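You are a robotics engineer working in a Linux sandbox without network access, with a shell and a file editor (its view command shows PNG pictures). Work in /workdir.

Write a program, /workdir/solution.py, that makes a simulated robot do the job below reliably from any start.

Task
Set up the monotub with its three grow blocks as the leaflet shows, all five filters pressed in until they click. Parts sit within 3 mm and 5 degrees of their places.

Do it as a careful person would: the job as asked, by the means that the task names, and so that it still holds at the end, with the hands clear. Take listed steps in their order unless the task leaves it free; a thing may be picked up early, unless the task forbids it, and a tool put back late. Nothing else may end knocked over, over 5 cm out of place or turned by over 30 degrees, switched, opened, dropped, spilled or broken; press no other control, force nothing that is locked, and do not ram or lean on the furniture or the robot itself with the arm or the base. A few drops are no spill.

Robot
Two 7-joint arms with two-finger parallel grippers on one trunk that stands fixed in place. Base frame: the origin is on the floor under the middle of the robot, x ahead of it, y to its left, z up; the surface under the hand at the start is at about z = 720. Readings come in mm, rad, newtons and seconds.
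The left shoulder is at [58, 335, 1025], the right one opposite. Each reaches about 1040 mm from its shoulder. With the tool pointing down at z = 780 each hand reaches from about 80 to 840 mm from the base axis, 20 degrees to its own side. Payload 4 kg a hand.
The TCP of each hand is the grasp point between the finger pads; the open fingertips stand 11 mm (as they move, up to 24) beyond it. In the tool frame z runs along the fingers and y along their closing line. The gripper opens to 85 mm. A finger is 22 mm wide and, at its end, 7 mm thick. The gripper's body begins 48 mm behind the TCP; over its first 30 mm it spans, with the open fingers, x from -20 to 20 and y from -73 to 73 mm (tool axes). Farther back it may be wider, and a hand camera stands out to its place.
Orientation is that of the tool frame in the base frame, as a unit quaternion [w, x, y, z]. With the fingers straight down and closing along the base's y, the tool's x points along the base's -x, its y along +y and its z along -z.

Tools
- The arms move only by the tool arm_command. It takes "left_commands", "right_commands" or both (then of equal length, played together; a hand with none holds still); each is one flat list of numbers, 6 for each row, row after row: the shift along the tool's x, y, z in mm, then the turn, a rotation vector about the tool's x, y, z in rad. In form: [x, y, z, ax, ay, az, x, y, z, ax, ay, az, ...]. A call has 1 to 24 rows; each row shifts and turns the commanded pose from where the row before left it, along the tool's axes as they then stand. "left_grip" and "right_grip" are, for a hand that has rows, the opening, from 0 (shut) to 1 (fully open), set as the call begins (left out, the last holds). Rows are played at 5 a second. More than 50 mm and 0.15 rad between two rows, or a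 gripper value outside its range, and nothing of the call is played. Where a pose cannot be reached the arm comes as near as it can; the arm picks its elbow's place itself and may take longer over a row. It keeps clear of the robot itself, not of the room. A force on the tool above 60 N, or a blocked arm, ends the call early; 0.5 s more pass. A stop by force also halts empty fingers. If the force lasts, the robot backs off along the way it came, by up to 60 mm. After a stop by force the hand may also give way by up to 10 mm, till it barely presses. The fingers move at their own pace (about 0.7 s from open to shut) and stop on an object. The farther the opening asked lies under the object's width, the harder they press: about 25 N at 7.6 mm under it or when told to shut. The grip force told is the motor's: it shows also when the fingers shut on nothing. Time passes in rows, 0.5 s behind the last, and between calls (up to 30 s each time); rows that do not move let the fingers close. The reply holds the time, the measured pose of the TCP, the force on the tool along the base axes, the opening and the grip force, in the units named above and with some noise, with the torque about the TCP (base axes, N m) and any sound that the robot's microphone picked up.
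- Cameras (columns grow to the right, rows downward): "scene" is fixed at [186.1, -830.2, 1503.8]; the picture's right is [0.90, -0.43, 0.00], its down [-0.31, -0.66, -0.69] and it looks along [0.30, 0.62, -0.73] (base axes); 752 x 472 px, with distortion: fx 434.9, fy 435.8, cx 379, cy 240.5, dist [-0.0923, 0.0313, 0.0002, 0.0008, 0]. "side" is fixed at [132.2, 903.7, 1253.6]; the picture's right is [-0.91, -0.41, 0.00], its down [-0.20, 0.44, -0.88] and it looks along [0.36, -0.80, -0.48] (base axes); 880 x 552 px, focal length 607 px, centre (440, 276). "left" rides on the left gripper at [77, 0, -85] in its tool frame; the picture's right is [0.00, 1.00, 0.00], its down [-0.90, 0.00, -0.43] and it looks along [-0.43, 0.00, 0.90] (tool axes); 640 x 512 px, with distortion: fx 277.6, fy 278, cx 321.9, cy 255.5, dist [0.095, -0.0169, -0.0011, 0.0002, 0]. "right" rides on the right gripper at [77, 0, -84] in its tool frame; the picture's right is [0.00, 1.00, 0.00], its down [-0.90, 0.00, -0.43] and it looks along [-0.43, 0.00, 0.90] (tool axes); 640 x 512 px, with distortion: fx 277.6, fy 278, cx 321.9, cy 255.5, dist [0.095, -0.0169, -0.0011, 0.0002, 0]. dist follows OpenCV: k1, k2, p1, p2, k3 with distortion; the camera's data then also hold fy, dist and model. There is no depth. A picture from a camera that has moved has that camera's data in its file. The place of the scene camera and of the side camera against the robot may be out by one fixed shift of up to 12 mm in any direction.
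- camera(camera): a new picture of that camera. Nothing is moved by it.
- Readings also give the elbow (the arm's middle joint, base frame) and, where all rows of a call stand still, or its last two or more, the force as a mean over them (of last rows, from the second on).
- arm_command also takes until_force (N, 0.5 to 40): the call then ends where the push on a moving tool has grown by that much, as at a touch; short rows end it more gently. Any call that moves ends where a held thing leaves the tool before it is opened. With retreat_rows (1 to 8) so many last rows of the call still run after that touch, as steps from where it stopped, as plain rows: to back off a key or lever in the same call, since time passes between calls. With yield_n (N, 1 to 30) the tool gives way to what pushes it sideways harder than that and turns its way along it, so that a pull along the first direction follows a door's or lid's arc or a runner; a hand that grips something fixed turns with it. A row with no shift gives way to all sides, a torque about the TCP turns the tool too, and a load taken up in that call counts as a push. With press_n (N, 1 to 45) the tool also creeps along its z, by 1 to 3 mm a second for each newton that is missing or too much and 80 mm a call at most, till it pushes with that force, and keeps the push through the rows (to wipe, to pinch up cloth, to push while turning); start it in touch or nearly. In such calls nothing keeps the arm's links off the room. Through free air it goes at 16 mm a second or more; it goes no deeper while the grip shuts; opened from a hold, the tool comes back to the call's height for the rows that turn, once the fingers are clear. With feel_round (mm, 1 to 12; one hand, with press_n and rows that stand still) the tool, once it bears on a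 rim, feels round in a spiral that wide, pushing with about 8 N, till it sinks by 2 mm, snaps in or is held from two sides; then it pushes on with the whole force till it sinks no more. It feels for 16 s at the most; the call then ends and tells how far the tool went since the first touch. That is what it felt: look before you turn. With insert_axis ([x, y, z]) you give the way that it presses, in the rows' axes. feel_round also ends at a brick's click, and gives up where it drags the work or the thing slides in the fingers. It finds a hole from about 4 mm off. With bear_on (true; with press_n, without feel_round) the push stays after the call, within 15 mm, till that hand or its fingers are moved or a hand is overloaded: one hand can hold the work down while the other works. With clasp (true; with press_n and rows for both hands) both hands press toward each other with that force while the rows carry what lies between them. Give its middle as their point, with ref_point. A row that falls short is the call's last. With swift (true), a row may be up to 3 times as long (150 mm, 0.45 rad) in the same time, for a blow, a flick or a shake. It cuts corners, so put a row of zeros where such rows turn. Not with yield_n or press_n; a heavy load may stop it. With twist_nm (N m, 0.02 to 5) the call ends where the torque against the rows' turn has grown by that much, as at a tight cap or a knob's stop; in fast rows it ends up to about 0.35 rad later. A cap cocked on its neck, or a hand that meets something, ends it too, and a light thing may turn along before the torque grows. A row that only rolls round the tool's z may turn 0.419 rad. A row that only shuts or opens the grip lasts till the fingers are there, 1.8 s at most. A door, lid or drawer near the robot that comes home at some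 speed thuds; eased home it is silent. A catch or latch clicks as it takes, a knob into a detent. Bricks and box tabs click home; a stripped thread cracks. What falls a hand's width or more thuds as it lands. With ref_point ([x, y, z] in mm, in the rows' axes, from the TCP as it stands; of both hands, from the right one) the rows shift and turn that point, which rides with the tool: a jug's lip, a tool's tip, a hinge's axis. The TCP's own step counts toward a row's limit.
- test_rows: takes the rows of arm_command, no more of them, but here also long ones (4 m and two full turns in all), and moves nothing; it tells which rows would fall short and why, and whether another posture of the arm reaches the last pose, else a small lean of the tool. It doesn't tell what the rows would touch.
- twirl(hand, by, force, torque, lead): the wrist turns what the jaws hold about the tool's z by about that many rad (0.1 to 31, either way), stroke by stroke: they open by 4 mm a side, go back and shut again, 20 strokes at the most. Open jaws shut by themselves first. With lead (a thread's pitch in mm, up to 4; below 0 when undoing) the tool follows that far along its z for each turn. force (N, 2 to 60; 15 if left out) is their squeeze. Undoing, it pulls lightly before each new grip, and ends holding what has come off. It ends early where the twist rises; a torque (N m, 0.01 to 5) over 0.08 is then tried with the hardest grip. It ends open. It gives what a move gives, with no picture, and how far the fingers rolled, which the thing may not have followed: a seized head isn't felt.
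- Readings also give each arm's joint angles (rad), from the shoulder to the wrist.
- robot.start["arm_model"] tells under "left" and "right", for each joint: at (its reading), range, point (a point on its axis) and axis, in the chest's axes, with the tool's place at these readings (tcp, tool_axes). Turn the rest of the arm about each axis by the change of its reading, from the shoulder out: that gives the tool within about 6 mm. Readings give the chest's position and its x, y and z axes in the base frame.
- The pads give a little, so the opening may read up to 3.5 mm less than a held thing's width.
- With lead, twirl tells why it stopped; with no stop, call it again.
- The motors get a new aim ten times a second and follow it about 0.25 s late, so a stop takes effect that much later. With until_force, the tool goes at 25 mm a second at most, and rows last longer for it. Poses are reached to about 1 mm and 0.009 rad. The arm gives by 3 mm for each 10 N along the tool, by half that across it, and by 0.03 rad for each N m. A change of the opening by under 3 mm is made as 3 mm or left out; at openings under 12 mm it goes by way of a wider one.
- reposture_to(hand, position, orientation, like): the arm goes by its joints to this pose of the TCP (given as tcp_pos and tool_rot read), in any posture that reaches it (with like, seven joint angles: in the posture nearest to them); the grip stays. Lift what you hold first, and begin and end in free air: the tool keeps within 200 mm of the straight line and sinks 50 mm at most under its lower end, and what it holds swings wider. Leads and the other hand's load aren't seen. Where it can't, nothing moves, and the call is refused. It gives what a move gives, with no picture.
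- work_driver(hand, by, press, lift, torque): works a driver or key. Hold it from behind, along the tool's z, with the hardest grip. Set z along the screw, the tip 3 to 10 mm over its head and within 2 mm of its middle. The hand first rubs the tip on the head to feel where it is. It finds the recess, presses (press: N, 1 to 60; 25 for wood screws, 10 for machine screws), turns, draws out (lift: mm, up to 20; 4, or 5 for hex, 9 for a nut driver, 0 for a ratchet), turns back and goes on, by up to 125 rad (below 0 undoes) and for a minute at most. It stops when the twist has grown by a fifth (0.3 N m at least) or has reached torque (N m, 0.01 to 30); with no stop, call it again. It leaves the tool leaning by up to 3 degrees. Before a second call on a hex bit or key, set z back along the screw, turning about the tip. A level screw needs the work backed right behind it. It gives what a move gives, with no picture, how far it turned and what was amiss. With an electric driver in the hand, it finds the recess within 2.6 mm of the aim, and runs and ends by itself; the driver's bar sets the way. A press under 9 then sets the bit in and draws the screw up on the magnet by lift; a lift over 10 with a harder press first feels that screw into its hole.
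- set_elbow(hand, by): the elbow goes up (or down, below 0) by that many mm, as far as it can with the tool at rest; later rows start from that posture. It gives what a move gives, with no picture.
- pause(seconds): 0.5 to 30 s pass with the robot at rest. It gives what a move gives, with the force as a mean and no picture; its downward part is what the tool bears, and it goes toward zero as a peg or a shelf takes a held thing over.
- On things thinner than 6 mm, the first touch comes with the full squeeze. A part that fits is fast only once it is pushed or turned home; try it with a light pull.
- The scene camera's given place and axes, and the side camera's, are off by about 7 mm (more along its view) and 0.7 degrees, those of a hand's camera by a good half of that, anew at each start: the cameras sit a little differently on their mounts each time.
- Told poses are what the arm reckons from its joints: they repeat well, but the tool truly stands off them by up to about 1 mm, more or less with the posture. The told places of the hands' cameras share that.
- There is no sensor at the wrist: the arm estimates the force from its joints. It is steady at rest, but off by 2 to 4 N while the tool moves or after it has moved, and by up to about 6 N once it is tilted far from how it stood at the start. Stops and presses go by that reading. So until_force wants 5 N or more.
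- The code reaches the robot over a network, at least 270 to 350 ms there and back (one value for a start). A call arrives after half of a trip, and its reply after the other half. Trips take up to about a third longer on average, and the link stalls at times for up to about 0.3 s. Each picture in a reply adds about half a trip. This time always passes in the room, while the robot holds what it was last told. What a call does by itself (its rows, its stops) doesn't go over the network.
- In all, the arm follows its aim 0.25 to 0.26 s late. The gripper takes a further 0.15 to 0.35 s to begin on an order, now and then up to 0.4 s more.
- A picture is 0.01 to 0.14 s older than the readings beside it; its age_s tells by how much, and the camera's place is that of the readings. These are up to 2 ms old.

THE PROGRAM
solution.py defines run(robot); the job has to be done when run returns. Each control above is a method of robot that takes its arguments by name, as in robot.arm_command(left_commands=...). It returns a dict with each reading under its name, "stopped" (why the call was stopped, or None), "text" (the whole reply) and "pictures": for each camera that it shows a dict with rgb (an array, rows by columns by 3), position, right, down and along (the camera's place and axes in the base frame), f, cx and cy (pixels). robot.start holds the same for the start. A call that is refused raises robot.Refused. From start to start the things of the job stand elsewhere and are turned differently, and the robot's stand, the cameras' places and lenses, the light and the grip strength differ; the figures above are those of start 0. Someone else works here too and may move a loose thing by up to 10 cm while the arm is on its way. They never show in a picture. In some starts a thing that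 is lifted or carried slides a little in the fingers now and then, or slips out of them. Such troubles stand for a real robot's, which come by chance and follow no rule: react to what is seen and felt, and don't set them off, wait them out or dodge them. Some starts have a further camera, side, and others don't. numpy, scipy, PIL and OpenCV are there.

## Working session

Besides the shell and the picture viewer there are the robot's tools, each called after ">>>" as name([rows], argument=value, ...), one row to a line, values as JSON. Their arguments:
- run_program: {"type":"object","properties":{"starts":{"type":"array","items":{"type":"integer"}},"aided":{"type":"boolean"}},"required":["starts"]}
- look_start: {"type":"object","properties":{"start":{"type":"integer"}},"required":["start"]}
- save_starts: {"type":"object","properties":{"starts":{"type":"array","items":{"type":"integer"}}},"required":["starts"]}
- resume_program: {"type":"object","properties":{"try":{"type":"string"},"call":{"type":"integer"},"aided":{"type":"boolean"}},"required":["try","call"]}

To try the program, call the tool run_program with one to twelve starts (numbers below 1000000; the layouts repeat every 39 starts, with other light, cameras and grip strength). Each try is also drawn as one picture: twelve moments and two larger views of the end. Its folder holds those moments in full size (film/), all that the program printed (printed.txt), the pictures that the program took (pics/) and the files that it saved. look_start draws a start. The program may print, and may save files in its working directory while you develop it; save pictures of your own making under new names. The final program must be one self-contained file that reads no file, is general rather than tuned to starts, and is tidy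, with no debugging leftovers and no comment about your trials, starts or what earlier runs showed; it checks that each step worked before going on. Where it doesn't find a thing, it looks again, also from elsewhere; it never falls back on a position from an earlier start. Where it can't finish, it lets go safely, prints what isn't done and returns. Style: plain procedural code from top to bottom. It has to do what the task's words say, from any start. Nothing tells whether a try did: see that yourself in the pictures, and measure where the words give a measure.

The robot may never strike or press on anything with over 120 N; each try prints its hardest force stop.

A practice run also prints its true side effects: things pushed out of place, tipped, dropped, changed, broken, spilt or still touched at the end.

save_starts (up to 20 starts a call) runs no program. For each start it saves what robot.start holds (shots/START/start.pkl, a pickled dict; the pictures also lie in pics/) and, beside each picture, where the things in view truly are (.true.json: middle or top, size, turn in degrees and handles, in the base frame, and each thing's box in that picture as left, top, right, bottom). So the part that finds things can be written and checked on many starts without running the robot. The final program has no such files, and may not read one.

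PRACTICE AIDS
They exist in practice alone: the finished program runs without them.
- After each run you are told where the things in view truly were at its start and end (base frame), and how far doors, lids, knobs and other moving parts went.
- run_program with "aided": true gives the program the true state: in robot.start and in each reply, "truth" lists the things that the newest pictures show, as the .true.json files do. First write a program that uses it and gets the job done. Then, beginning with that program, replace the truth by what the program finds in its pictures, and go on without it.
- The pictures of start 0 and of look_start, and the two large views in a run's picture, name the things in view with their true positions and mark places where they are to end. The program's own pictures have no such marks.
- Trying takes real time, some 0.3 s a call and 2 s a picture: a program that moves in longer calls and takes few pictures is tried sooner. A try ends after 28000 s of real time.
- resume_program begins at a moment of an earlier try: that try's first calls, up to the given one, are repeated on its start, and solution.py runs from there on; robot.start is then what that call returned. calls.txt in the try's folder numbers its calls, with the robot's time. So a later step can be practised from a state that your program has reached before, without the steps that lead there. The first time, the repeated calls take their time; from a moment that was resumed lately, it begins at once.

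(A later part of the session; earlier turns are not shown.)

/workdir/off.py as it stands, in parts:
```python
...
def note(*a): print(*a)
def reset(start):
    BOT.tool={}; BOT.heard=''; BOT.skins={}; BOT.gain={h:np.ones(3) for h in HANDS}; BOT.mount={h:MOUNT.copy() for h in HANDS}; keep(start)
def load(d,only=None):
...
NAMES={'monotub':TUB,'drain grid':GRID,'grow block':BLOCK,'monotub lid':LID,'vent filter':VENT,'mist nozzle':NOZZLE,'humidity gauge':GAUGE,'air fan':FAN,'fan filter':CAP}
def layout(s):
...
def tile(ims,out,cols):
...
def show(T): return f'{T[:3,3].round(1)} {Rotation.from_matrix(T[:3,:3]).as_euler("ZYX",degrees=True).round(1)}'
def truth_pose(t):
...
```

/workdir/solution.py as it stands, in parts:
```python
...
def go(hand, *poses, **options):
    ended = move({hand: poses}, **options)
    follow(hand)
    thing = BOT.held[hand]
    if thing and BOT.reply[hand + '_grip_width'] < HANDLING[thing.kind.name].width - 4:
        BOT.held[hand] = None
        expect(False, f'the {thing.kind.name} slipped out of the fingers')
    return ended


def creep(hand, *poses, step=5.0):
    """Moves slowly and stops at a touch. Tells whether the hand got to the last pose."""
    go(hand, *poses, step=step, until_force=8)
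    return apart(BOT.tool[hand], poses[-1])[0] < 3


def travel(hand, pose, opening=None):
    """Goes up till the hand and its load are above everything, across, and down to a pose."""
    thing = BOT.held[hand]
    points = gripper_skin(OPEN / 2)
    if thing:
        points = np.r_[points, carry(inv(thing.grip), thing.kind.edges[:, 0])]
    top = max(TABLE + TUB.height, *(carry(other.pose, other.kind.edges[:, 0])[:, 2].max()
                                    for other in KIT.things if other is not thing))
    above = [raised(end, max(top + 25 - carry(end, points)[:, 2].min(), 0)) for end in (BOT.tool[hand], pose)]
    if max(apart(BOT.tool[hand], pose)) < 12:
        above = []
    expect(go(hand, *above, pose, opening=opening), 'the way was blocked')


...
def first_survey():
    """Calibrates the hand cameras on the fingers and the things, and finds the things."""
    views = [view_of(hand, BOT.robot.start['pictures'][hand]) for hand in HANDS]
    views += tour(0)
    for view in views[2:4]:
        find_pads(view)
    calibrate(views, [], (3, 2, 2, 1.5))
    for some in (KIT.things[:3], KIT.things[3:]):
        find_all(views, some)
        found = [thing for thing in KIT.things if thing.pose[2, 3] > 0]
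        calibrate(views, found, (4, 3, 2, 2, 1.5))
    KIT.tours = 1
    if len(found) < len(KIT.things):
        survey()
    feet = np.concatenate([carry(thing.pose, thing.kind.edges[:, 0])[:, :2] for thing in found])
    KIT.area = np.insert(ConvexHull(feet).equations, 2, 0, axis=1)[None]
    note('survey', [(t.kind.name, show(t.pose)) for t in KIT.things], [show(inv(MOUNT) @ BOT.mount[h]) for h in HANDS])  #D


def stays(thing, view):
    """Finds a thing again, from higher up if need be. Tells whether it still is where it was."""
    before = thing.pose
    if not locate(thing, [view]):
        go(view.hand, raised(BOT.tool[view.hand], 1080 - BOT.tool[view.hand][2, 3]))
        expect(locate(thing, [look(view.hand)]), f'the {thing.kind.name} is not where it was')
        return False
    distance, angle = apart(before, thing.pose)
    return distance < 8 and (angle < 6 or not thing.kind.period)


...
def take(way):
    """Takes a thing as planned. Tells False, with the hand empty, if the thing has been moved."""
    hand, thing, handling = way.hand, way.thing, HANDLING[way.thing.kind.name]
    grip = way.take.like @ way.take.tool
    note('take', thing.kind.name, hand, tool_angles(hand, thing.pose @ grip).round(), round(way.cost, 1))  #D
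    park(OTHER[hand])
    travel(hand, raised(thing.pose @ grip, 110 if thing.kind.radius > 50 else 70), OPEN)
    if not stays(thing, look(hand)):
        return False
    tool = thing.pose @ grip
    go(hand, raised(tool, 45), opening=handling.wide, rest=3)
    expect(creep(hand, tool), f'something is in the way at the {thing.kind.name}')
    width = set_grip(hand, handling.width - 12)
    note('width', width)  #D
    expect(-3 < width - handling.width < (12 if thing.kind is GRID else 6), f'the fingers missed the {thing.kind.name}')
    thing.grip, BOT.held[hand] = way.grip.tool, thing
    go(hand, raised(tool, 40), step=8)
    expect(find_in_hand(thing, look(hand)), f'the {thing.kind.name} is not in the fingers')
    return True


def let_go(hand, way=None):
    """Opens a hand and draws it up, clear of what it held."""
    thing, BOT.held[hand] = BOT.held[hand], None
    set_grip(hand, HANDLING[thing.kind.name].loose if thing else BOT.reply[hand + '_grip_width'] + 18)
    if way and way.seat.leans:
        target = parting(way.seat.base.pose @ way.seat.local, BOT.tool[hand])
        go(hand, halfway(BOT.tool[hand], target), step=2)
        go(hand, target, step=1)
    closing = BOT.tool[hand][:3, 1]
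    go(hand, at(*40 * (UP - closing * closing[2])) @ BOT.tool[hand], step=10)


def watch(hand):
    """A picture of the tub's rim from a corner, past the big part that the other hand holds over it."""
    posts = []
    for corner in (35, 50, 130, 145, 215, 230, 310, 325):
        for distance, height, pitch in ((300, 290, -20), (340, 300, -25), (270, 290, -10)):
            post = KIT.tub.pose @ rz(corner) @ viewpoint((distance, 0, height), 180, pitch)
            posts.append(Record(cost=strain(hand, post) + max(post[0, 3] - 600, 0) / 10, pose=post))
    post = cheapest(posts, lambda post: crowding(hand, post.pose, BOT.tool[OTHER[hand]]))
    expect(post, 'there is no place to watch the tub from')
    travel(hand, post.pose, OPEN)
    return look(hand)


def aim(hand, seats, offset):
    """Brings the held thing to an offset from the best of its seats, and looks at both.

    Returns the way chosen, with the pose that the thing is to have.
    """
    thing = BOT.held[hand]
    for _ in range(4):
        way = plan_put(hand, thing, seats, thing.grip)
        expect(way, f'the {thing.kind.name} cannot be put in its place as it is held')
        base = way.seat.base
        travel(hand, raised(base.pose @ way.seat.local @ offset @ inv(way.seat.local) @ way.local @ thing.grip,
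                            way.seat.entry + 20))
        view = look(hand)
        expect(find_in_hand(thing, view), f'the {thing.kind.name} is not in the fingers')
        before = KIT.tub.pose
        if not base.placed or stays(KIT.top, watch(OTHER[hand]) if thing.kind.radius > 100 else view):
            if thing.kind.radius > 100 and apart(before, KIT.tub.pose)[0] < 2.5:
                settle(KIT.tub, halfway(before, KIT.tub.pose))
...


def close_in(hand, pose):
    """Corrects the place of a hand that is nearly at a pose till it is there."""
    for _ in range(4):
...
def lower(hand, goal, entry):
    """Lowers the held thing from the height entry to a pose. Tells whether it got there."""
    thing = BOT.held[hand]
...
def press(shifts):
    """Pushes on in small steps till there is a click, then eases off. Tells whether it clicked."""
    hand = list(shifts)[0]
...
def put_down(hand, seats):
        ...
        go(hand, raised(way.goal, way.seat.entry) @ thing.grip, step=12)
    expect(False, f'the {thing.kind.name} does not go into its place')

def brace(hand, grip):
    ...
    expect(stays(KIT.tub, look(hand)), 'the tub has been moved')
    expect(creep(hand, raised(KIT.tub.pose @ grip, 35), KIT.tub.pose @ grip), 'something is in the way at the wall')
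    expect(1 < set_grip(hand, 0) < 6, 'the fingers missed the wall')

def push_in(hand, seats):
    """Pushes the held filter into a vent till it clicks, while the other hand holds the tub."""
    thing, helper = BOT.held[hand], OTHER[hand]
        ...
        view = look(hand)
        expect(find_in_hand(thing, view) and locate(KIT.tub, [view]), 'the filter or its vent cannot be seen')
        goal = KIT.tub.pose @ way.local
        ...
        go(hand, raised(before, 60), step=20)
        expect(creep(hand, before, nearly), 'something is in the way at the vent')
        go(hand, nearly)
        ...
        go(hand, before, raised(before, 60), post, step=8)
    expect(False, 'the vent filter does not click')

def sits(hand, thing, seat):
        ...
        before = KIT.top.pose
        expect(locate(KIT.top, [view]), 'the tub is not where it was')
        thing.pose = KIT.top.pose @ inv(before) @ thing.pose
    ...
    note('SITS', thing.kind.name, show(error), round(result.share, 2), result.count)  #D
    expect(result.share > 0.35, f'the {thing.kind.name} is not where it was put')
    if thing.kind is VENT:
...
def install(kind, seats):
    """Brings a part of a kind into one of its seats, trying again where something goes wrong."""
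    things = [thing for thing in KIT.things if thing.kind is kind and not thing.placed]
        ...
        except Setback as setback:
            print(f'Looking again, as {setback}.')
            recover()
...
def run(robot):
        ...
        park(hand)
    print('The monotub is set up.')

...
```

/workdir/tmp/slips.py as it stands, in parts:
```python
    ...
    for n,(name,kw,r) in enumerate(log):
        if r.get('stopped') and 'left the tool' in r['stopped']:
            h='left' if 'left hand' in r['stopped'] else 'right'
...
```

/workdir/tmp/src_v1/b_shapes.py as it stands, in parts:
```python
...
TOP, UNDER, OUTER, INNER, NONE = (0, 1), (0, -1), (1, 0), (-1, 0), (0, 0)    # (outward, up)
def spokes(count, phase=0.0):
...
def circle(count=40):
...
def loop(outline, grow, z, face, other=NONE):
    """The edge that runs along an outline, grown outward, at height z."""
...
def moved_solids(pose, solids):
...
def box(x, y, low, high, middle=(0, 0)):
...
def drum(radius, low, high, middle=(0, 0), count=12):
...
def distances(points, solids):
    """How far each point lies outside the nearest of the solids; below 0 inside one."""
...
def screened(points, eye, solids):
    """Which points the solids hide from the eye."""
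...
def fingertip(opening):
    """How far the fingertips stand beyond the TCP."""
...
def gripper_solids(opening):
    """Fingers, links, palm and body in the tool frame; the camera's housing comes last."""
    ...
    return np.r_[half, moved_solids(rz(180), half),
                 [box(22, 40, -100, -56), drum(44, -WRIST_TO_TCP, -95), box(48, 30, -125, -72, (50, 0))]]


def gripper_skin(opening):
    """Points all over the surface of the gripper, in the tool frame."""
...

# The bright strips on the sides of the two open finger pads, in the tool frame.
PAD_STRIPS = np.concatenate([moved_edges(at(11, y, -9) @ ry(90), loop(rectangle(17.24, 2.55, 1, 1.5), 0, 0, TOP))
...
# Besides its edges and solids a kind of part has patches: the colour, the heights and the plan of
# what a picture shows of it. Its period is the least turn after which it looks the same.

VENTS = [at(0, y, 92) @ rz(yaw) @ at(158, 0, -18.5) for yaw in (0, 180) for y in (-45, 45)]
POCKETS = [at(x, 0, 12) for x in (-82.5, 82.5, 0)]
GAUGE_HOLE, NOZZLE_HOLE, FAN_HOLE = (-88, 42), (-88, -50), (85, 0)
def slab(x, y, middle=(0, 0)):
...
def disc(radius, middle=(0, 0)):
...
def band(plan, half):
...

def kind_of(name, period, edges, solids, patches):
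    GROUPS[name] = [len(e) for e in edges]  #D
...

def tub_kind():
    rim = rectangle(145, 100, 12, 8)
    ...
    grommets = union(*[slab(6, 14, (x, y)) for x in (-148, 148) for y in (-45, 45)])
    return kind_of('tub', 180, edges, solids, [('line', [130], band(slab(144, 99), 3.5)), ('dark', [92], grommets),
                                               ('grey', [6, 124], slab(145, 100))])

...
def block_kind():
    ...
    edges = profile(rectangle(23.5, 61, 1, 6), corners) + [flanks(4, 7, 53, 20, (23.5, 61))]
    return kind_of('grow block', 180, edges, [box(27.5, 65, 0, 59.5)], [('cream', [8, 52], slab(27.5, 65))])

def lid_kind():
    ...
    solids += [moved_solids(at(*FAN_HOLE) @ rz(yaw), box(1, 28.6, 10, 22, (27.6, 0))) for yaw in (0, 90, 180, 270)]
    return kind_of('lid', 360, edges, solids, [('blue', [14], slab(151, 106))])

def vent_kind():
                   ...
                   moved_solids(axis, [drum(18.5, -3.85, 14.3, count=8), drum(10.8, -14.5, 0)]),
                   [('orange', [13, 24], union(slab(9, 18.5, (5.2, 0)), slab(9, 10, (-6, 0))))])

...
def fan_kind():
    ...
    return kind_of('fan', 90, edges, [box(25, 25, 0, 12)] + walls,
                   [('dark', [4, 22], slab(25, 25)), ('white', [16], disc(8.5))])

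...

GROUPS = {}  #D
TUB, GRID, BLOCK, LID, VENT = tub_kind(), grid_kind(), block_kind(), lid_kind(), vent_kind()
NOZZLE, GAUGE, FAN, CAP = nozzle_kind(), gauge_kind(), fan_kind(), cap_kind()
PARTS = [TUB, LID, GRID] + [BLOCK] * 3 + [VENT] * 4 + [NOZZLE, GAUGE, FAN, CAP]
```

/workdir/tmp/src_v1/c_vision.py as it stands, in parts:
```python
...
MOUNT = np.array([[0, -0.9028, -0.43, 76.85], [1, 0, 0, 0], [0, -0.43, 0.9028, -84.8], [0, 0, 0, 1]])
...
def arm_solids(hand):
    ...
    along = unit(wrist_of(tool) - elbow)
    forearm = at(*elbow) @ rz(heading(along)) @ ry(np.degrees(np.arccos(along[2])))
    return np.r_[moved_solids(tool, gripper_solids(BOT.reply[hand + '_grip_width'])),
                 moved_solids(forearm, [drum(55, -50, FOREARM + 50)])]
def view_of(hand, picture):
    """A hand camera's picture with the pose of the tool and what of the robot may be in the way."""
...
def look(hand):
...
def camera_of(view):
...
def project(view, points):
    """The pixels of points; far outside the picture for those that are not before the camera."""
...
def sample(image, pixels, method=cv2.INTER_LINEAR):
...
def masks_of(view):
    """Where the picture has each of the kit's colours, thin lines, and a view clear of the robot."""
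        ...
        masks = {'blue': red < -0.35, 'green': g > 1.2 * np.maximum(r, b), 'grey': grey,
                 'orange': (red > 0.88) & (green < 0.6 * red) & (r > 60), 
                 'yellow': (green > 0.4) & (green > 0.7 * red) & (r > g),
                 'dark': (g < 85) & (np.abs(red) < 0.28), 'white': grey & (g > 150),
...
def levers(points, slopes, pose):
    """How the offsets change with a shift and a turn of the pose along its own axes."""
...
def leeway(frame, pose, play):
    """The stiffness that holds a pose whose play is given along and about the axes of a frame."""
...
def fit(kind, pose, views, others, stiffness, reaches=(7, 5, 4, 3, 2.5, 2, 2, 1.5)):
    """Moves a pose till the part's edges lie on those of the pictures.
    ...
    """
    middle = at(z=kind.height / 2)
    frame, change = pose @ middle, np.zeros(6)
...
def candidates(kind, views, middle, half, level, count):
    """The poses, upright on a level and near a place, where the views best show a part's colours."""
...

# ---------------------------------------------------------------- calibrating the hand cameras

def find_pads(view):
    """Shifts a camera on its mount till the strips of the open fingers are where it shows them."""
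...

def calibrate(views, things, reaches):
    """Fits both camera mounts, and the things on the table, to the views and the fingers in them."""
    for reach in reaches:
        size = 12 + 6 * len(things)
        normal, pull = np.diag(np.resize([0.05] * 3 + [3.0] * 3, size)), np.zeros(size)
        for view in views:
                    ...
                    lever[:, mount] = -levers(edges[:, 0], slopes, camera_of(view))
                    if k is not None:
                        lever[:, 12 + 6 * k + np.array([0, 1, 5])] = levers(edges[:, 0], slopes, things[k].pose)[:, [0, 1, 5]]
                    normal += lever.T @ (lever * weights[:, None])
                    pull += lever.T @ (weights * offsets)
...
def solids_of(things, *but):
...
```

```bash
cd /workdir && cat > src/a_base.py <<'E'
"""Sets up the monotub with two arms, guided by the two hand cameras.

The parts are found by their colours and measured by fitting models of their edges to the pictures.
For each step of the leaflet a grip is planned, the part is taken, measured in the fingers, brought
to its seat and checked there. After a setback the table is looked over again and the step retried.

Lengths are in mm and angles in degrees. A pose is a 4 x 4 matrix, in the base frame unless said
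otherwise. Each part has its own frame in the middle of its underside, with z up as it sits in the
finished kit.
"""
from functools import lru_cache
from itertools import islice, product
from types import SimpleNamespace as Record

import cv2
import numpy as np
from numpy.linalg import inv, norm
from scipy.spatial import ConvexHull
from scipy.spatial.transform import Rotation

TABLE = 720.0
HANDS = ('left', 'right')
OTHER = {'left': 'right', 'right': 'left'}
SIDE = {'left': 1, 'right': -1}
SHOULDER = {hand: np.array([58.0, 335.0 * SIDE[hand], 1025.0]) for hand in HANDS}
UPPER_ARM, FOREARM, WRIST_TO_TCP = 421.0, 314.0, 309.0
NEAREST, FARTHEST = 256.0, 726.0    # shoulder to wrist
OPEN = 85.0
UP = np.array([0.0, 0.0, 1.0])

BOT = Record()    # the robot and its latest readings
KIT = Record()    # what is known of the things on the table


class Setback(Exception):
    """A step did not go as it should."""


def expect(condition, otherwise):
    if not condition:
        note('SETBACK', otherwise)  #D
        raise Setback(otherwise)


# ---------------------------------------------------------------- poses

def at(x=0.0, y=0.0, z=0.0):
    pose = np.eye(4)
    pose[:3, 3] = x, y, z
    return pose


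def turn(vector):
    pose = np.eye(4)
    pose[:3, :3] = cv2.Rodrigues(np.radians(np.array(vector, float)))[0]
    return pose


def rx(angle):
    return turn([angle, 0, 0])


def ry(angle):
    return turn([0, angle, 0])


def rz(angle):
    return turn([0, 0, angle])


def about(point, rotation):
    return at(*point) @ rotation @ at(*-np.array(point))


def shifted(pose, shift):
    return at(*shift) @ pose


def raised(pose, height):
    return at(z=height) @ pose


def carry(pose, points):
    return np.asarray(points, float) @ pose[:3, :3].T + pose[:3, 3]


def unit(vectors):
    return vectors / np.maximum(norm(vectors, axis=-1, keepdims=True), 1e-9)


def angle_of(cosine):
    return np.degrees(np.arccos(np.clip(cosine, -1, 1)))


def apart(a, b):
    """The distance and the angle between two poses."""
    return norm(a[:3, 3] - b[:3, 3]), angle_of((np.trace(a[:3, :3].T @ b[:3, :3]) - 1) / 2)


def heading(vector):
    return np.degrees(np.arctan2(vector[1], vector[0]))


def tilt_of(pose):
    return angle_of(pose[2, 2])


def halfway(a, b):
    """The mean of two poses that differ by a shift and a turn about their z."""
    change = inv(a) @ b
    return a @ at(*change[:3, 3] / 2) @ rz(heading(change[:3, 0]) / 2)


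def pointing(yaw, pitch=0.0, roll=0.0):
    """The tool pointing down. At yaw 0 its camera is on the robot's side; pitch raises the camera."""
    return rz(yaw) @ ry(pitch) @ rx(roll) @ ry(180)


def way_out(tool):
    """The steepest way up that runs along the finger pads."""
    return unit(UP - tool[:3, 1] * tool[2, 1])


# ---------------------------------------------------------------- moving the arms

def wrist_of(pose):
    return pose[:3, 3] - WRIST_TO_TCP * pose[:3, 2]


def tool_angles(hand, pose, twist=0.0):
    """Yaw, pitch and roll of the tool, the yaw counted through the range of the last joint."""
    level = (pose @ ry(180))[:3, :3]
    middle = heading(wrist_of(pose) - SHOULDER[hand]) + SIDE[hand] * (180 - twist)
    yaw = middle + (heading(level[:, 0]) - middle + 180) % 360 - 180
    return np.array([yaw, -np.degrees(np.arcsin(level[2, 0])), heading(level[2, :0:-1])])


def within_reach(hand, pose):
    """The pose, drawn in level toward the shoulder if the arm is too short for it."""
    line = wrist_of(pose) - SHOULDER[hand]
    excess = norm(line[:2]) - np.sqrt(max((FARTHEST + 4) ** 2 - line[2] ** 2, 1))
    return at(*(-max(excess, 0) * unit(line[:2]))) @ pose


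def path_through(hand, poses, step):
    """Poses a step apart that lead from where the hand is through the given ones."""
    path = [BOT.tool[hand]]
    twist = np.degrees(BOT.reply[hand + '_joint angles'][6])
    place, angles = path[0][:3, 3], tool_angles(hand, path[0], twist)
    for pose in poses:
        shift, swing = pose[:3, 3] - place, tool_angles(hand, pose) - angles
        if apart(pose, path[-1])[1] < 10 and abs(swing[0]) > 180:
            swing[0] -= 360 * np.sign(swing[0])
        count = int(max(norm(shift) / step, np.abs(swing).sum() / 8)) + 1
        path += [within_reach(hand, at(*(place + share * shift)) @ pointing(*(angles + share * swing)))
                 for share in np.arange(1, count + 1) / count]
        place, angles = pose[:3, 3], angles + swing
    return path


def rows_along(path):
    steps = [inv(a) @ b for a, b in zip(path, path[1:])]
    return [[*step[:3, 3], *Rotation.from_matrix(step[:3, :3]).as_rotvec()] for step in steps]


def keep(reply):
    BOT.reply = reply
    BOT.heard += str(reply.get('heard') or '')
    for hand in HANDS:
        w, x, y, z = reply[hand + '_tool_rot']
        BOT.tool[hand] = at(*reply[hand + '_tcp_pos'])
        BOT.tool[hand][:3, :3] = Rotation.from_quat([x, y, z, w]).as_matrix()


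def width_of(hand):
    return BOT.reply[hand + '_grip_width']


def force_on(hand):
    return np.array(BOT.reply[hand + '_contact_force'])


def play(rows, rest, opening=None, **options):
    """Plays rows for each hand named, and then some that stand still. Tells whether they ran to their end."""
    count = max(len(some) for some in rows.values()) + rest
    if opening is not None:
        options.update({hand + '_grip': float(np.clip(opening / OPEN, 0, 1)) for hand in rows})
    for first in range(0, count, 24):
        for hand, some in rows.items():
            some = (some + [[0.0] * 6] * count)[first:min(first + 24, count)]
            options[hand + '_commands'] = [float(value) for row in some for value in row]
        try:
            keep(BOT.robot.arm_command(**options))
        except BOT.robot.Refused as refusal:
            raise Setback(f'a move was refused: {refusal}')
        if BOT.reply['stopped']:
            note('stopped', BOT.reply['stopped'][:90], {h: (show(BOT.tool[h]), force_on(h)) for h in rows})  #D
            return False
    return True


def move(ways, step=40.0, rest=1, **options):
    """Moves each hand named in ways through its poses. Tells whether the move ran to its end."""
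    return play({hand: rows_along(path_through(hand, poses, step)) for hand, poses in ways.items()}, rest, **options)


def nudge(shifts):
    """Shifts the aim of each hand named in shifts, also where it bears on something."""
    play({hand: [[*(shift @ BOT.tool[hand][:3, :3]), 0, 0, 0]] for hand, shift in shifts.items()}, 1)


def set_grip(hand, opening):
    """Opens or shuts a hand where it is. Returns the opening that it comes to."""
    play({hand: []}, 3, opening)
    return width_of(hand)


def viewpoint(place, yaw, pitch):
    """The tool pose that puts the hand's camera at a place."""
    return at(*place) @ pointing(yaw, pitch) @ at(-77, 0, 85)


E
python3 - <<'E'
s=open('/workdir/src/b_shapes.py').read()
s=s.replace("drum(44, -WRIST_TO_TCP, -95)","drum(44, -WRIST_TO_TCP, -78)")
a=s.index("def gripper_skin"); b=s.index("# The bright strips")
s=s[:a]+'''@lru_cache
def gripper_skin(opening):
    """Points all over the surface of the gripper, in the tool frame; they thin out toward the wrist."""
    solids = gripper_solids(opening)
    points = np.mgrid[-48:104:5, -80:81:5, -130:30:5].reshape(3, -1).T.astype(float)
    points = points[np.abs(distances(points, solids) - 1.5) < 3.5]
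    for _ in range(3):
        depths = solids[..., :3] @ points.T + solids[..., 3:]
        nearest = depths.max(axis=1).argmin(axis=0)
        depths = depths[nearest, :, np.arange(len(points))]
        points -= solids[nearest, depths.argmax(axis=1), :3] * depths.max(axis=1)[:, None]
    return np.concatenate([points] + [loop(circle(20), 46, z, TOP)[:, 0] for z in range(-340, -130, 12)])


'''+s[b:]
s=s.replace('''# what a picture shows of it. Its period is the least turn after which it looks the same.
''','''# what a picture shows of it. Its likenesses are the turns that leave it as it is, and its period is
# the least of them about its z. A fit that bears out a greater share of its edges than sure is trusted.
''')
a=s.index("def kind_of"); b=s.index("def tub_kind")
s=s[:a]+'''def kind_of(name, period, edges, solids, patches, sure=0.62, likenesses=None):
    edges = np.concatenate(edges)
    return Record(name=name, period=period, edges=edges, solids=np.array(solids), patches=patches, sure=sure,
                  likenesses=likenesses or [rz(yaw) for yaw in range(0, 360, period or 15)],
                  radius=norm(edges[:, 0, :2], axis=1).max(), middle=UP * edges[:, 0, 2].max() / 2)


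'''+s[b:]
s=s.replace('''    return kind_of('tub', 180, edges, solids, [('line', [130], band(slab(144, 99), 3.5)), ('dark', [92], grommets),
                                               ('grey', [6, 124], slab(145, 100))])''','''    patches = [('line', [130], band(slab(144, 99), 3.5)), ('dark', [92], grommets), ('grey', [6, 124], slab(145, 100))]
    return kind_of('tub', 180, edges, solids, patches, 0.48)''')
s=s.replace("[('cream', [8, 52], slab(27.5, 65))])","[('cream', [8, 52], slab(27.5, 65))], 0.72)")
s=s.replace("[('blue', [14], slab(151, 106))])","[('blue', [14], slab(151, 106))], 0.55)")
s=s.replace("slab(9, 10, (-6, 0))))])","slab(9, 10, (-6, 0))))],\n                   likenesses=[about(axis[:3, 3], rx(roll)) for roll in range(0, 360, 45)])")
s=s.replace("('white', [16], disc(8.5))])","('white', [16], disc(8.5))], 0.54)")
s=s.replace("GROUPS = {}  #D\n","")
s=s.replace("PARTS = [TUB, LID, GRID] + [BLOCK] * 3 + [VENT] * 4 + [NOZZLE, GAUGE, FAN, CAP]","PARTS = [TUB, LID, GRID] + [BLOCK] * 3 + [VENT] * 4 + [NOZZLE, GAUGE, FAN, CAP]")
open('/workdir/src/b_shapes.py','w').write(s)

s=open('/workdir/src/c_vision.py').read()
s=s.replace("BOT.reply[hand + '_grip_width']","width_of(hand)")
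s=s.replace("rz(heading(along)) @ ry(np.degrees(np.arccos(along[2])))","rz(heading(along)) @ ry(angle_of(along[2]))")
s=s.replace("(r > 60), \n","(r > 60),\n")
s=s.replace("middle = at(z=kind.height / 2)","middle = at(*kind.middle)")
s=s.replace('''def calibrate(''','''def calibrate(''')
s=s.replace('''                    if k is not None:
                        lever[:, 12 + 6 * k + np.array([0, 1, 5])] = levers(edges[:, 0], slopes, things[k].pose)[:, [0, 1, 5]]
''','''                    if k is not None:
                        lever[:, 12 + 6 * k + level] = levers(edges[:, 0], slopes, things[k].pose)[:, level]
''')
s=s.replace('''    for reach in reaches:
        size = 12 + 6 * len(things)
''','''    size, level = 12 + 6 * len(things), np.array([0, 1, 5])
    for reach in reaches:
''')
s=s.replace('''# ---------------------------------------------------------------- calibrating the hand cameras
''','''def tumbles(kind, views, place):
    """For each side that a part may have fallen on, the pose near a place that best keeps it within
    its colours in the views, with a score. A cloud of poses is drawn together round its best."""
    random = np.random.default_rng(0)
    points = (random.choice(kind.edges[:, 0], 80) - kind.middle) * 0.97
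    masks = []
    for view in views:
        mask = np.max([masks_of(view)[colour] for colour, _, _ in kind.patches], axis=0)
        mask = cv2.morphologyEx(mask, cv2.MORPH_CLOSE, np.ones((7, 7)))
        masks.append(cv2.GaussianBlur(np.where(view.masks['clear'] > 0.5, mask, 0.7), (0, 0), 2))
    for side in (ry(0), ry(90), ry(180), ry(270), rx(90), rx(270)):
        turns = Rotation.from_rotvec(np.outer(random.uniform(0, 2 * np.pi, 600), UP)) * Rotation.from_matrix(side[:3, :3])
        places = np.tile(place, (600, 1))
        for scale in np.geomspace(1, 0.04, 14):
            turns = Rotation.from_rotvec(random.normal(size=(600, 3)) * 0.3 * scale) * turns
            places = places + random.normal(size=(600, 3)) * (12 + kind.radius / 5) * scale
            clouds = points @ turns.as_matrix().swapaxes(1, 2) + places[:, None]
            scores = np.mean([sample(mask, project(view, clouds)) for mask, view in zip(masks, views)], axis=(0, 2))
            scores -= np.maximum(TABLE - clouds[..., 2].min(axis=1), 0) / 100
            best = np.resize(np.argsort(-scores)[:50], 600)
            turns, places = turns[best], places[best]
        yield at(*places[0]) @ turn(turns[0].as_rotvec(degrees=True)) @ at(*-kind.middle), scores.max()


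def speckles(pose, views, others):
    """The pattern on the top of a block in the view that faces it best, or None if none shows it."""
    face = carry(pose, np.mgrid[-20:21:2, -58:59:2, 59.5:60].reshape(3, -1).T)
    best, pattern = 0.25, None
    for view in views:
        eye, pixels = camera_of(view)[:3, 3], project(view, face[None])
        shown = sample(masks_of(view)['clear'], pixels)[0] * ~screened(face, eye, others)
        facing = unit(eye - face.mean(axis=0)) @ pose[:3, 2] * shown.mean() ** 3
        if facing > best:
            light = np.log(sample(view.image, pixels).sum(axis=2) + 10).reshape(21, -1)
            best, pattern = facing, unit((cv2.GaussianBlur(light, (0, 0), 1) - cv2.GaussianBlur(light, (0, 0), 5)).ravel())
    return pattern


# ---------------------------------------------------------------- calibrating the hand cameras
''')
open('/workdir/src/c_vision.py','w').write(s)
E
cat > src/d_track.py <<'E'
# ---------------------------------------------------------------- keeping track of the things
# A thing has a kind and a pose. It counts as placed once it belongs to the tub and moves with it.
# The play of a fit is given along and about three axes: those of the base, or of the tool for GRIPPED.

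NOWHERE = at(z=-2000)
RESTING = [10, 10, 0.01, 0.005, 0.005, 10]
FLOATING = [10, 10, 3, 0.005, 0.005, 10]
PERCHED = [5, 5, 2, 2, 2, 5]
FALLEN = [5, 5, 5, 5, 5, 5]
GRIPPED = [5, 0.5, 5, 1.5, 8, 1.5]


def known(thing):
    return thing.pose[2, 3] > 0


def company(thing):
    """The things that move as one with a thing."""
    return [other for other in KIT.things if other.placed] if thing.placed else [thing]


def fit_thing(thing, pose, views, play=RESTING):
    others = np.r_[solids_of(KIT.things, *company(thing)),
                   moved_solids(pose @ inv(thing.pose), solids_of(company(thing), thing))]
    return fit(thing.kind, pose, views, others, leeway(at(), pose, play))


def search(thing, views, middle, half):
    """The best fit of a thing that stands upright in an area, away from the others of its kind, or None."""
    level = thing.pose[2, 3] if thing.placed and thing is not KIT.tub else TABLE
    twins = [carry(other.pose, other.kind.middle) for other in KIT.things
             if other.kind is thing.kind and other is not thing]
    best = None
    for pose, score in candidates(thing.kind, views, middle, half, level, 3 + len(twins)):
        if score < 0.2 or any(norm(carry(pose, thing.kind.middle) - twin) < 30 for twin in twins):
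            continue
        step = {VENT.name: 30, LID.name: 180}.get(thing.kind.name, 360)
        for yaw in range(0, 360, step):
            result = fit_thing(thing, pose @ rz(yaw), views)
            result.merit = result.share + score
            if result.merit > (best.merit if best else 0.8) and result.share > 0.35:
                best = result
    note('search', thing.kind.name, best and (show(best.pose), round(best.share, 2), round(best.merit, 2), best.count))  #D
    return best


def settle(thing, pose):
    """Gives a thing a new pose; of the poses that look the same, the most upright and nearest to the old."""
    if thing.kind.period:
        pose = min((pose @ like for like in thing.kind.likenesses),
                   key=lambda new: 100 * tilt_of(new) + apart(new, thing.pose)[1])
    change = pose @ inv(thing.pose)
    for other in company(thing):
        other.pose = change @ other.pose


def trim(thing, view):
    """Corrects the height of a camera on its mount by a big thing, whose own height is known."""
    result = fit_thing(thing, thing.pose, [view], FLOATING)
    if result.share > 0.72 and result.count > 150:
        note('trim', view.hand, round((thing.pose - result.pose)[2, 3], 2), round(result.share, 2), result.count)  #D
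        BOT.mount[view.hand] = inv(view.tool) @ raised(camera_of(view), (thing.pose - result.pose)[2, 3] / 2)


def locate(thing, views):
    """Finds a thing again at or near its place. Returns the share of its edges that bear it out, 0 if too few."""
    result = fit_thing(thing, thing.pose, views)
    note('locate', thing.kind.name, show(inv(thing.pose) @ result.pose), round(result.share, 2), result.count)  #D
    if result.share < thing.kind.sure + 0.05:
        other = search(thing, views, thing.pose[:2, 3], (130, 130))
        if other and other.share > result.share:
            result = other
    if result.share < 0.4:
        return 0
    if thing is KIT.top and len(views) == 1 and views[0].tool[2, 3] < 1000:
        settle(thing, result.pose)
        trim(thing, views[0])
        result = fit_thing(thing, thing.pose, views)
    settle(thing, result.pose)
    return result.share


def find_in_hand(thing, view):
    """Finds how a held thing sits in the fingers, where it may have slid or swung. Tells whether it did."""
    def attempt(pose, *reaches):
        return fit(thing.kind, pose, [view], solids_of([]), leeway(view.tool, pose, GRIPPED), *reaches)
    result = attempt(view.tool @ inv(thing.grip))
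    if result.share < thing.kind.sure + 0.03:
        slides = [at(x, 0, z) @ about((0, 0, 10), ry(angle))
                  for x, z, angle in product((-6, 0, 6), (0, 6, 12), range(-40, 41, 8))]
        rough = [attempt(view.tool @ slide @ inv(thing.grip), (5, 3, 2)) for slide in slides]
        rough.sort(key=lambda some: -some.share)
        result = max([result] + [attempt(some.pose) for some in rough[:5]], key=lambda some: some.share)
    note('in hand', thing.kind.name, show(inv(view.tool) @ result.pose @ thing.grip), round(result.share, 2), result.count)  #D
    if result.share < thing.kind.sure - 0.15:
        return False
    thing.pose, thing.grip = result.pose, inv(result.pose) @ view.tool
    return True


def sightings(thing, views):
    """The likeliest places for the middle of a thing that may lie anywhere and at any height."""
    others = solids_of(KIT.things, thing)
    found = [(score, carry(pose, thing.kind.middle)) for level in TABLE + np.arange(0, 140, 33)
             for pose, score in candidates(thing.kind, views, (620, -40), (400, 820), level, 8)]
    places = []
    for _, place in sorted(found, key=lambda some: -some[0]):
        if distances(place[None], others)[0] > 0 and all(norm((place - other)[:2]) > 60 for other in places):
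            places.append(place)
    note('sightings', [(round(float(a), 2), b.round()) for a, b in sorted(found, key=lambda some: -some[0])[:6]], np.round(places[:3]).tolist())  #D
    return places[:3]


def fit_fallen(thing, views, place):
    """The best fit, in any attitude, of a thing near a place. A block's top is told by its speckles."""
    others, fits = solids_of(KIT.things, thing), []
    for pose, score in tumbles(thing.kind, views, place):
        result = fit_thing(thing, pose, views, FALLEN)
        result.merit = result.share + score
        if distances(carry(result.pose, thing.kind.middle[None]), others)[0] > 0:
            fits.append(result)
        note('tumble', show(result.pose), round(result.share, 2), round(float(score), 2))  #D
    best = max(fits, key=lambda result: result.merit, default=None)
    if best and thing.kind is BLOCK:
        fits = [fit_thing(thing, best.pose @ about(BLOCK.middle, ry(roll) @ rz(yaw)), views, FALLEN)
                for roll, yaw in product(range(0, 360, 90), (0, 180))]
        for result in fits:
            pattern = speckles(result.pose, views, others)
            result.merit = result.share + (0.35 if pattern is None else max(KIT.speckles @ pattern)) / 2
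            note('speckles', show(result.pose), round(result.share, 2), pattern is not None and (KIT.speckles @ pattern).round(2))  #D
        best = max(fits, key=lambda result: result.merit - tilt_of(result.pose) / 1e4)
    return best


E
```

```text
(no output)
```

```bash
cd /workdir && sed -i 's/\bplay(/send(/' src/a_base.py && sed -i 's/"""Plays rows for each hand named/"""Sends rows for each hand named/' src/a_base.py && cat > src/e_plan.py <<'E'
# ---------------------------------------------------------------- planning
# Each way of doing a thing has a cost, which is infinite where it cannot be done.
# A grip is a pose of the tool on a part, with the part's width between the pads.

def grips_of(width, tips, spot, yaws, pitches, rolls=(0,)):
    """The grips from above that put the fingertips at a height.

    With rolls the part may be taken askew, to reach farther: it comes straight as the fingers shut.
    """
    grips = []
    for yaw, pitch in product(yaws, pitches):
        tip, back = at(*spot, tips + 11 * abs(np.sin(np.radians(pitch)))), at(z=-fingertip(width))
        takes = [((roll / 5) ** 2, raised(tip, abs(roll) / 7) @ pointing(yaw, pitch, roll) @ back) for roll in rolls]
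        grips.append(Record(cost=(pitch / 15) ** 2, width=width, tool=tip @ pointing(yaw, pitch) @ back, takes=takes))
    return grips


def turning_grips(kind):
    """The grips from all sides, for a part that has fallen over."""
    grips = []
    for cost, width, line, depths in HANDLING[kind.name].pinches:
        for yaw, pitch, depth in product((0, 180), range(0, 360, 15), depths):
            tool = line @ pointing(yaw, pitch) @ at(z=depth - fingertip(width))
            if distances(carry(tool, gripper_skin(width + 8)), kind.solids).min() > 0:
                grips.append(Record(cost=cost + (8 - depth) / 2, width=width, tool=tool, takes=[(0, tool)]))
    return grips


def handling(grips, wider, looser, pinches=()):
    """A part's grips, how much wider than the part the fingers open to take it and to let it go,
    and its pinches: lines along the y axis of a frame, each with a cost, a width and depths."""
    return Record(grips=grips, wider=wider, looser=looser, pinches=pinches)


def pinch(width, x, z):
    return [(0, width, at(x, 0, z), (8, 2, -3))]


HANDLING = {
    GRID.name: handling(grips_of(6, 21.5, (41.4, 0), (90, -90), range(9, 28, 3), range(-24, 25, 4)), 24, 16),
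    BLOCK.name: handling(grips_of(55, 36, (0, 0), (90,), range(-10, 31, 5), range(-12, 13, 4)), 15, 6,
                         [(abs(y) / 4, width, at(0, y, 29.75) @ across, (-8,))
                          for y in (-45, 0, 45) for width, across in ((55, rz(90)), (59.5, rx(90)))]),
    LID.name: handling(grips_of(14, 18.5, (0, 0), (90, -90), range(-15, 41, 5)), 26, 20),
    VENT.name: handling(grips_of(37, 10, (13, 0), (180, 0), range(-15, 16, 5)), 15, 13, pinch(37, 5, 18.5)),
    NOZZLE.name: handling(grips_of(30, 17, (0, 0), (0,), range(-15, 31, 5)), 20, 16, pinch(30, 0, 21)),
    GAUGE.name: handling(grips_of(50, 12.5, (0, 0), (0,), range(-10, 21, 5)), 18, 16, pinch(50, 0, 18.5)),
    FAN.name: handling(grips_of(50, 11, (0, 0), (0,), range(-10, 21, 5)), 18, 16, pinch(50, 0, 12)),
    CAP.name: handling(grips_of(49.5, 7, (0, 0), (0,), range(-10, 21, 5)), 18, 16, pinch(49.5, 0, 11.5))}
TABLETOP = [box(2000, 2000, 0, TABLE + 2)]


def strain(hand, *poses):
    """How awkward the worst of these tool poses is for an arm."""
    worst = 0
    for pose in poses:
        tilt, line = angle_of(-pose[2, 2]), wrist_of(pose) - SHOULDER[hand]
        twist = abs((heading(pose[:3, 0]) - heading(line) + 180) % 360 - 180)
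        if tilt > 63 or not NEAREST < norm(line) < FARTHEST or twist > 150:
            return np.inf
        worst = max(worst, (max(norm(line) - 680, 320 - norm(line), 0) / 25) ** 2 + (max(twist - 90, 0) / 30) ** 2
                    + (max(tilt - 30, 0) / 4) ** 2 + max(-SIDE[hand] * pose[1, 3], 0) / 100)
    return worst


def tightness(tool, opening, solids, room=8, least=1):
    """The cost of the gripper coming nearer to the solids than it should."""
    axis = tool @ np.array([(20, 0, -70, 1), (0, 0, -240, 1)]).T
    solids = solids[(solids @ axis).max(axis=1).min(axis=1, initial=1e3) < 140]
    gap = distances(carry(tool, gripper_skin(round(opening))), solids).min()
    return np.inf if gap < least else (max(room - gap, 0) / 2) ** 2


def arm_points(hand, pose):
    """Points along the forearm and the gripper, with the elbow up."""
    line = wrist_of(pose) - SHOULDER[hand]
    along = min((UPPER_ARM ** 2 - FOREARM ** 2 + line @ line) / (2 * norm(line)), UPPER_ARM)
    upward = unit(UP - unit(line) * unit(line)[2])
    elbow = SHOULDER[hand] + along * unit(line) + np.sqrt(UPPER_ARM ** 2 - along ** 2) * upward
    return np.r_[np.linspace(elbow, wrist_of(pose), 8), np.linspace(wrist_of(pose), pose[:3, 3], 8),
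                 carry(pose, [(65, 0, -100)])]


def crowding(hand, pose, other):
    """The cost of an arm coming near the other one, whose tool is at the pose other."""
    gap = norm(arm_points(hand, pose)[:, None] - arm_points(OTHER[hand], other), axis=2).min()
    return np.inf if gap < 125 else (max(220 - gap, 0) / 30) ** 2


def cheapest(ways, further=lambda way: 0):
    """Of ways that have a cost the one that costs least with its further cost added, or None."""
    best = None
    for way in sorted(ways, key=lambda way: way.cost):
        if way.cost >= (best.cost if best else np.inf):
            break
        way.cost += further(way)
        if way.cost < (best.cost if best else np.inf):
            best = way
    return best


def plan_take(hand, thing, pose, grip):
    """The best way to take a thing at a pose with a grip. The fingers may just brush a loose neighbour."""
    placed = company(KIT.tub)
    firm, loose = np.r_[solids_of(placed), TABLETOP], solids_of(KIT.things, thing, *placed)
    ways = []
    for like, (cost, tool) in product(thing.kind.likenesses, grip.takes):
        cost += strain(hand, pose @ like @ tool, raised(pose @ like @ tool, 30)) + (pose @ like @ grip.tool)[2, 1] ** 2 * 100
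        ways += [Record(cost=cost + more, like=like, tool=like @ tool, opening=grip.width + wider)
                 for more, wider in ((0, HANDLING[thing.kind.name].wider), (6, 6)) if grip.width > 20 or not more]
    return cheapest(ways, lambda way: tightness(pose @ way.tool, way.opening, firm)
                    + tightness(pose @ way.tool, way.opening, loose, least=-4))


def plan_brace(hand, vent, pusher):
    """The best way for a hand to pinch a wall of the tub while the other pushes at a vent."""
    end = rz(heading(vent[:3, 0]))
    line = (inv(end) @ vent)[1, 3]
    spots = [(-143.5, y, 90, 0) for y in (-45, 0, 45)]
    spots += [(x, y, 0, 4) for x in (-100, -50, 0) for y in (-98.5, 98.5)]
    ways = []
    for x, y, yaw, cost in spots:
        for grip in grips_of(3, 114, (x, y), (yaw, yaw + 180), range(-20, 41, 10)):
            tool = KIT.tub.pose @ end @ grip.tool
            ways.append(Record(cost=cost + grip.cost + ((y - line) / 45) ** 2 + strain(hand, tool, raised(tool, 40)),
                               tool=end @ grip.tool))
    solids = solids_of(KIT.things, KIT.tub)
    return cheapest(ways, lambda way: crowding(hand, KIT.tub.pose @ way.tool, pusher)
                    + tightness(KIT.tub.pose @ way.tool, 25, solids))


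def parting(pose, tool, opening):
    """Where a tool that has set a block down leaning goes once it is open: so far outward that its
    inner fingertip has pushed the block, which slips inward as it comes upright, back to its pose."""
    local = inv(pose) @ tool
    side = np.sign(local[0, 2])
    tips = carry(local, [(x, y * opening / 2, fingertip(opening)) for x in (-11, 11) for y in (-1, 1)])
    return pose @ at(side * (-27.5 - np.sort(side * tips[:, 0])[1])) @ local


def plan_put(hand, thing, seats, grip, width):
    """The best way to bring a thing, with the tool at the pose grip on it, to one of some seats."""
    solids = np.r_[solids_of(KIT.things, thing), TABLETOP]
    ways = []
    for seat, like in product(seats, thing.kind.likenesses):
        local = seat.local @ seat.lean @ like
        tool = seat.base.pose @ local @ grip
        opening = width + max(HANDLING[thing.kind.name].looser, 10 * (seat.base is KIT.table))
        ways.append(Record(cost=seat.cost + strain(hand, tool, raised(tool, seat.entry)),
                           seat=seat, local=local, opening=opening))

    def further(way):
        tool = way.seat.base.pose @ way.local @ grip
        if way.seat.by_wall:
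            tool = parting(place_of(way.seat), tool, way.opening)
        cost = tightness(tool, way.opening, solids, 6)
        if thing.kind is VENT and way.seat.base is KIT.tub:
            way.brace = plan_brace(OTHER[hand], way.seat.local, tool)
            cost += way.brace.cost if way.brace else np.inf
        return cost
    return cheapest(ways, further)


def plan_move(thing, pose, seats, grips=None):
    """The best way to bring a thing from a pose to one of some seats with one grip."""
    def further(way):
        way.take = plan_take(way.hand, thing, pose, way.grip)
        way.put = way.take and plan_put(way.hand, thing, seats, way.grip.tool, way.grip.width)
        return way.take.cost + way.put.cost if way.put else np.inf
    return cheapest([Record(cost=grip.cost, hand=hand, grip=grip, thing=thing)
                     for hand, grip in product(HANDS, grips or HANDLING[thing.kind.name].grips)], further)


def seat_of(base, local, entry, cost=0.0, lean=np.eye(4), by_wall=False):
    """A place on a base, which a part comes down to from the height entry, leaning if need be."""
    return Record(base=base, local=local, entry=entry, cost=cost, lean=lean, by_wall=by_wall)


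def place_of(seat):
    return seat.base.pose @ seat.local


def block_seats(grid, pocket):
    """A block's seat. Next to the tub's wall the block leans inward, to leave room for the hand."""
    local = inv(grid.pose) @ halfway(KIT.tub.pose @ pocket, grid.pose @ raised(pocket, -4))
    side = np.sign(pocket[0, 3])
    if not side:
        return [seat_of(grid, local, 125)]
    return [seat_of(grid, local, 125, lean / 3, at(1.3 * side) @ about((-24 * side, 0, 4), ry(-lean * side)), True)
            for lean in range(6, 14)]


def vent_seats(vent):
    """A filter's seat, also with the filter rolled about its stem, which lets the arm lean sideways."""
    return [seat_of(KIT.tub, vent, 40, 2 * abs(roll), about(VENT.middle, rx(roll))) for roll in (0, -20, 20)]


def free_seats(thing, attitude=np.eye(4)):
    """Seats for a thing on the bare table among the other things, those handy for both arms first."""
    solids = solids_of(KIT.things, thing)
    points = carry(attitude, thing.kind.edges[:, 0] - thing.kind.middle)
    lean = at(z=-points[:, 2].min()) @ attitude @ at(*-thing.kind.middle)
    body = np.concatenate([points[::3] * (share, share, 0) + 2 * UP for share in (1, 0.7, 0.4)])
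    upright = tilt_of(attitude) < 1
    places = product(range(340, 781, 40), range(-600, 601, 40))
    for x, y in sorted(places, key=lambda place: np.hypot(place[0] - 58, abs(place[1]) + 335)):
        for yaw in range(0, max(thing.kind.period, 1) if upright else 360, 30):
            points = carry(at(x, y, TABLE) @ rz(yaw), body)
            if distances(points, KIT.area).max() < 0 and distances(points, solids).min() > (20 if upright else 35):
                yield seat_of(KIT.table, at(x, y) @ rz(yaw), 15, np.hypot(x - 58, abs(y) + 335) / 50, lean)


def plan_relay(thing, seats):
    """A way to a free seat from which the thing can be brought on, or None."""
    ways = []
    for seat in islice(free_seats(thing), 150):
        way = plan_move(thing, thing.pose, [seat])
        onward = way and plan_move(thing, place_of(seat), seats)
        if onward:
            way.cost += onward.cost
            ways.append(way)
        if len(ways) == 5:
            break
    return cheapest(ways)


def plan_turn(thing):
    """A way to set a fallen thing down upright, or so far over that it tips upright; failing that,
    on its side or at least in a handier place."""
    grips = [grip for grip in turning_grips(thing.kind)
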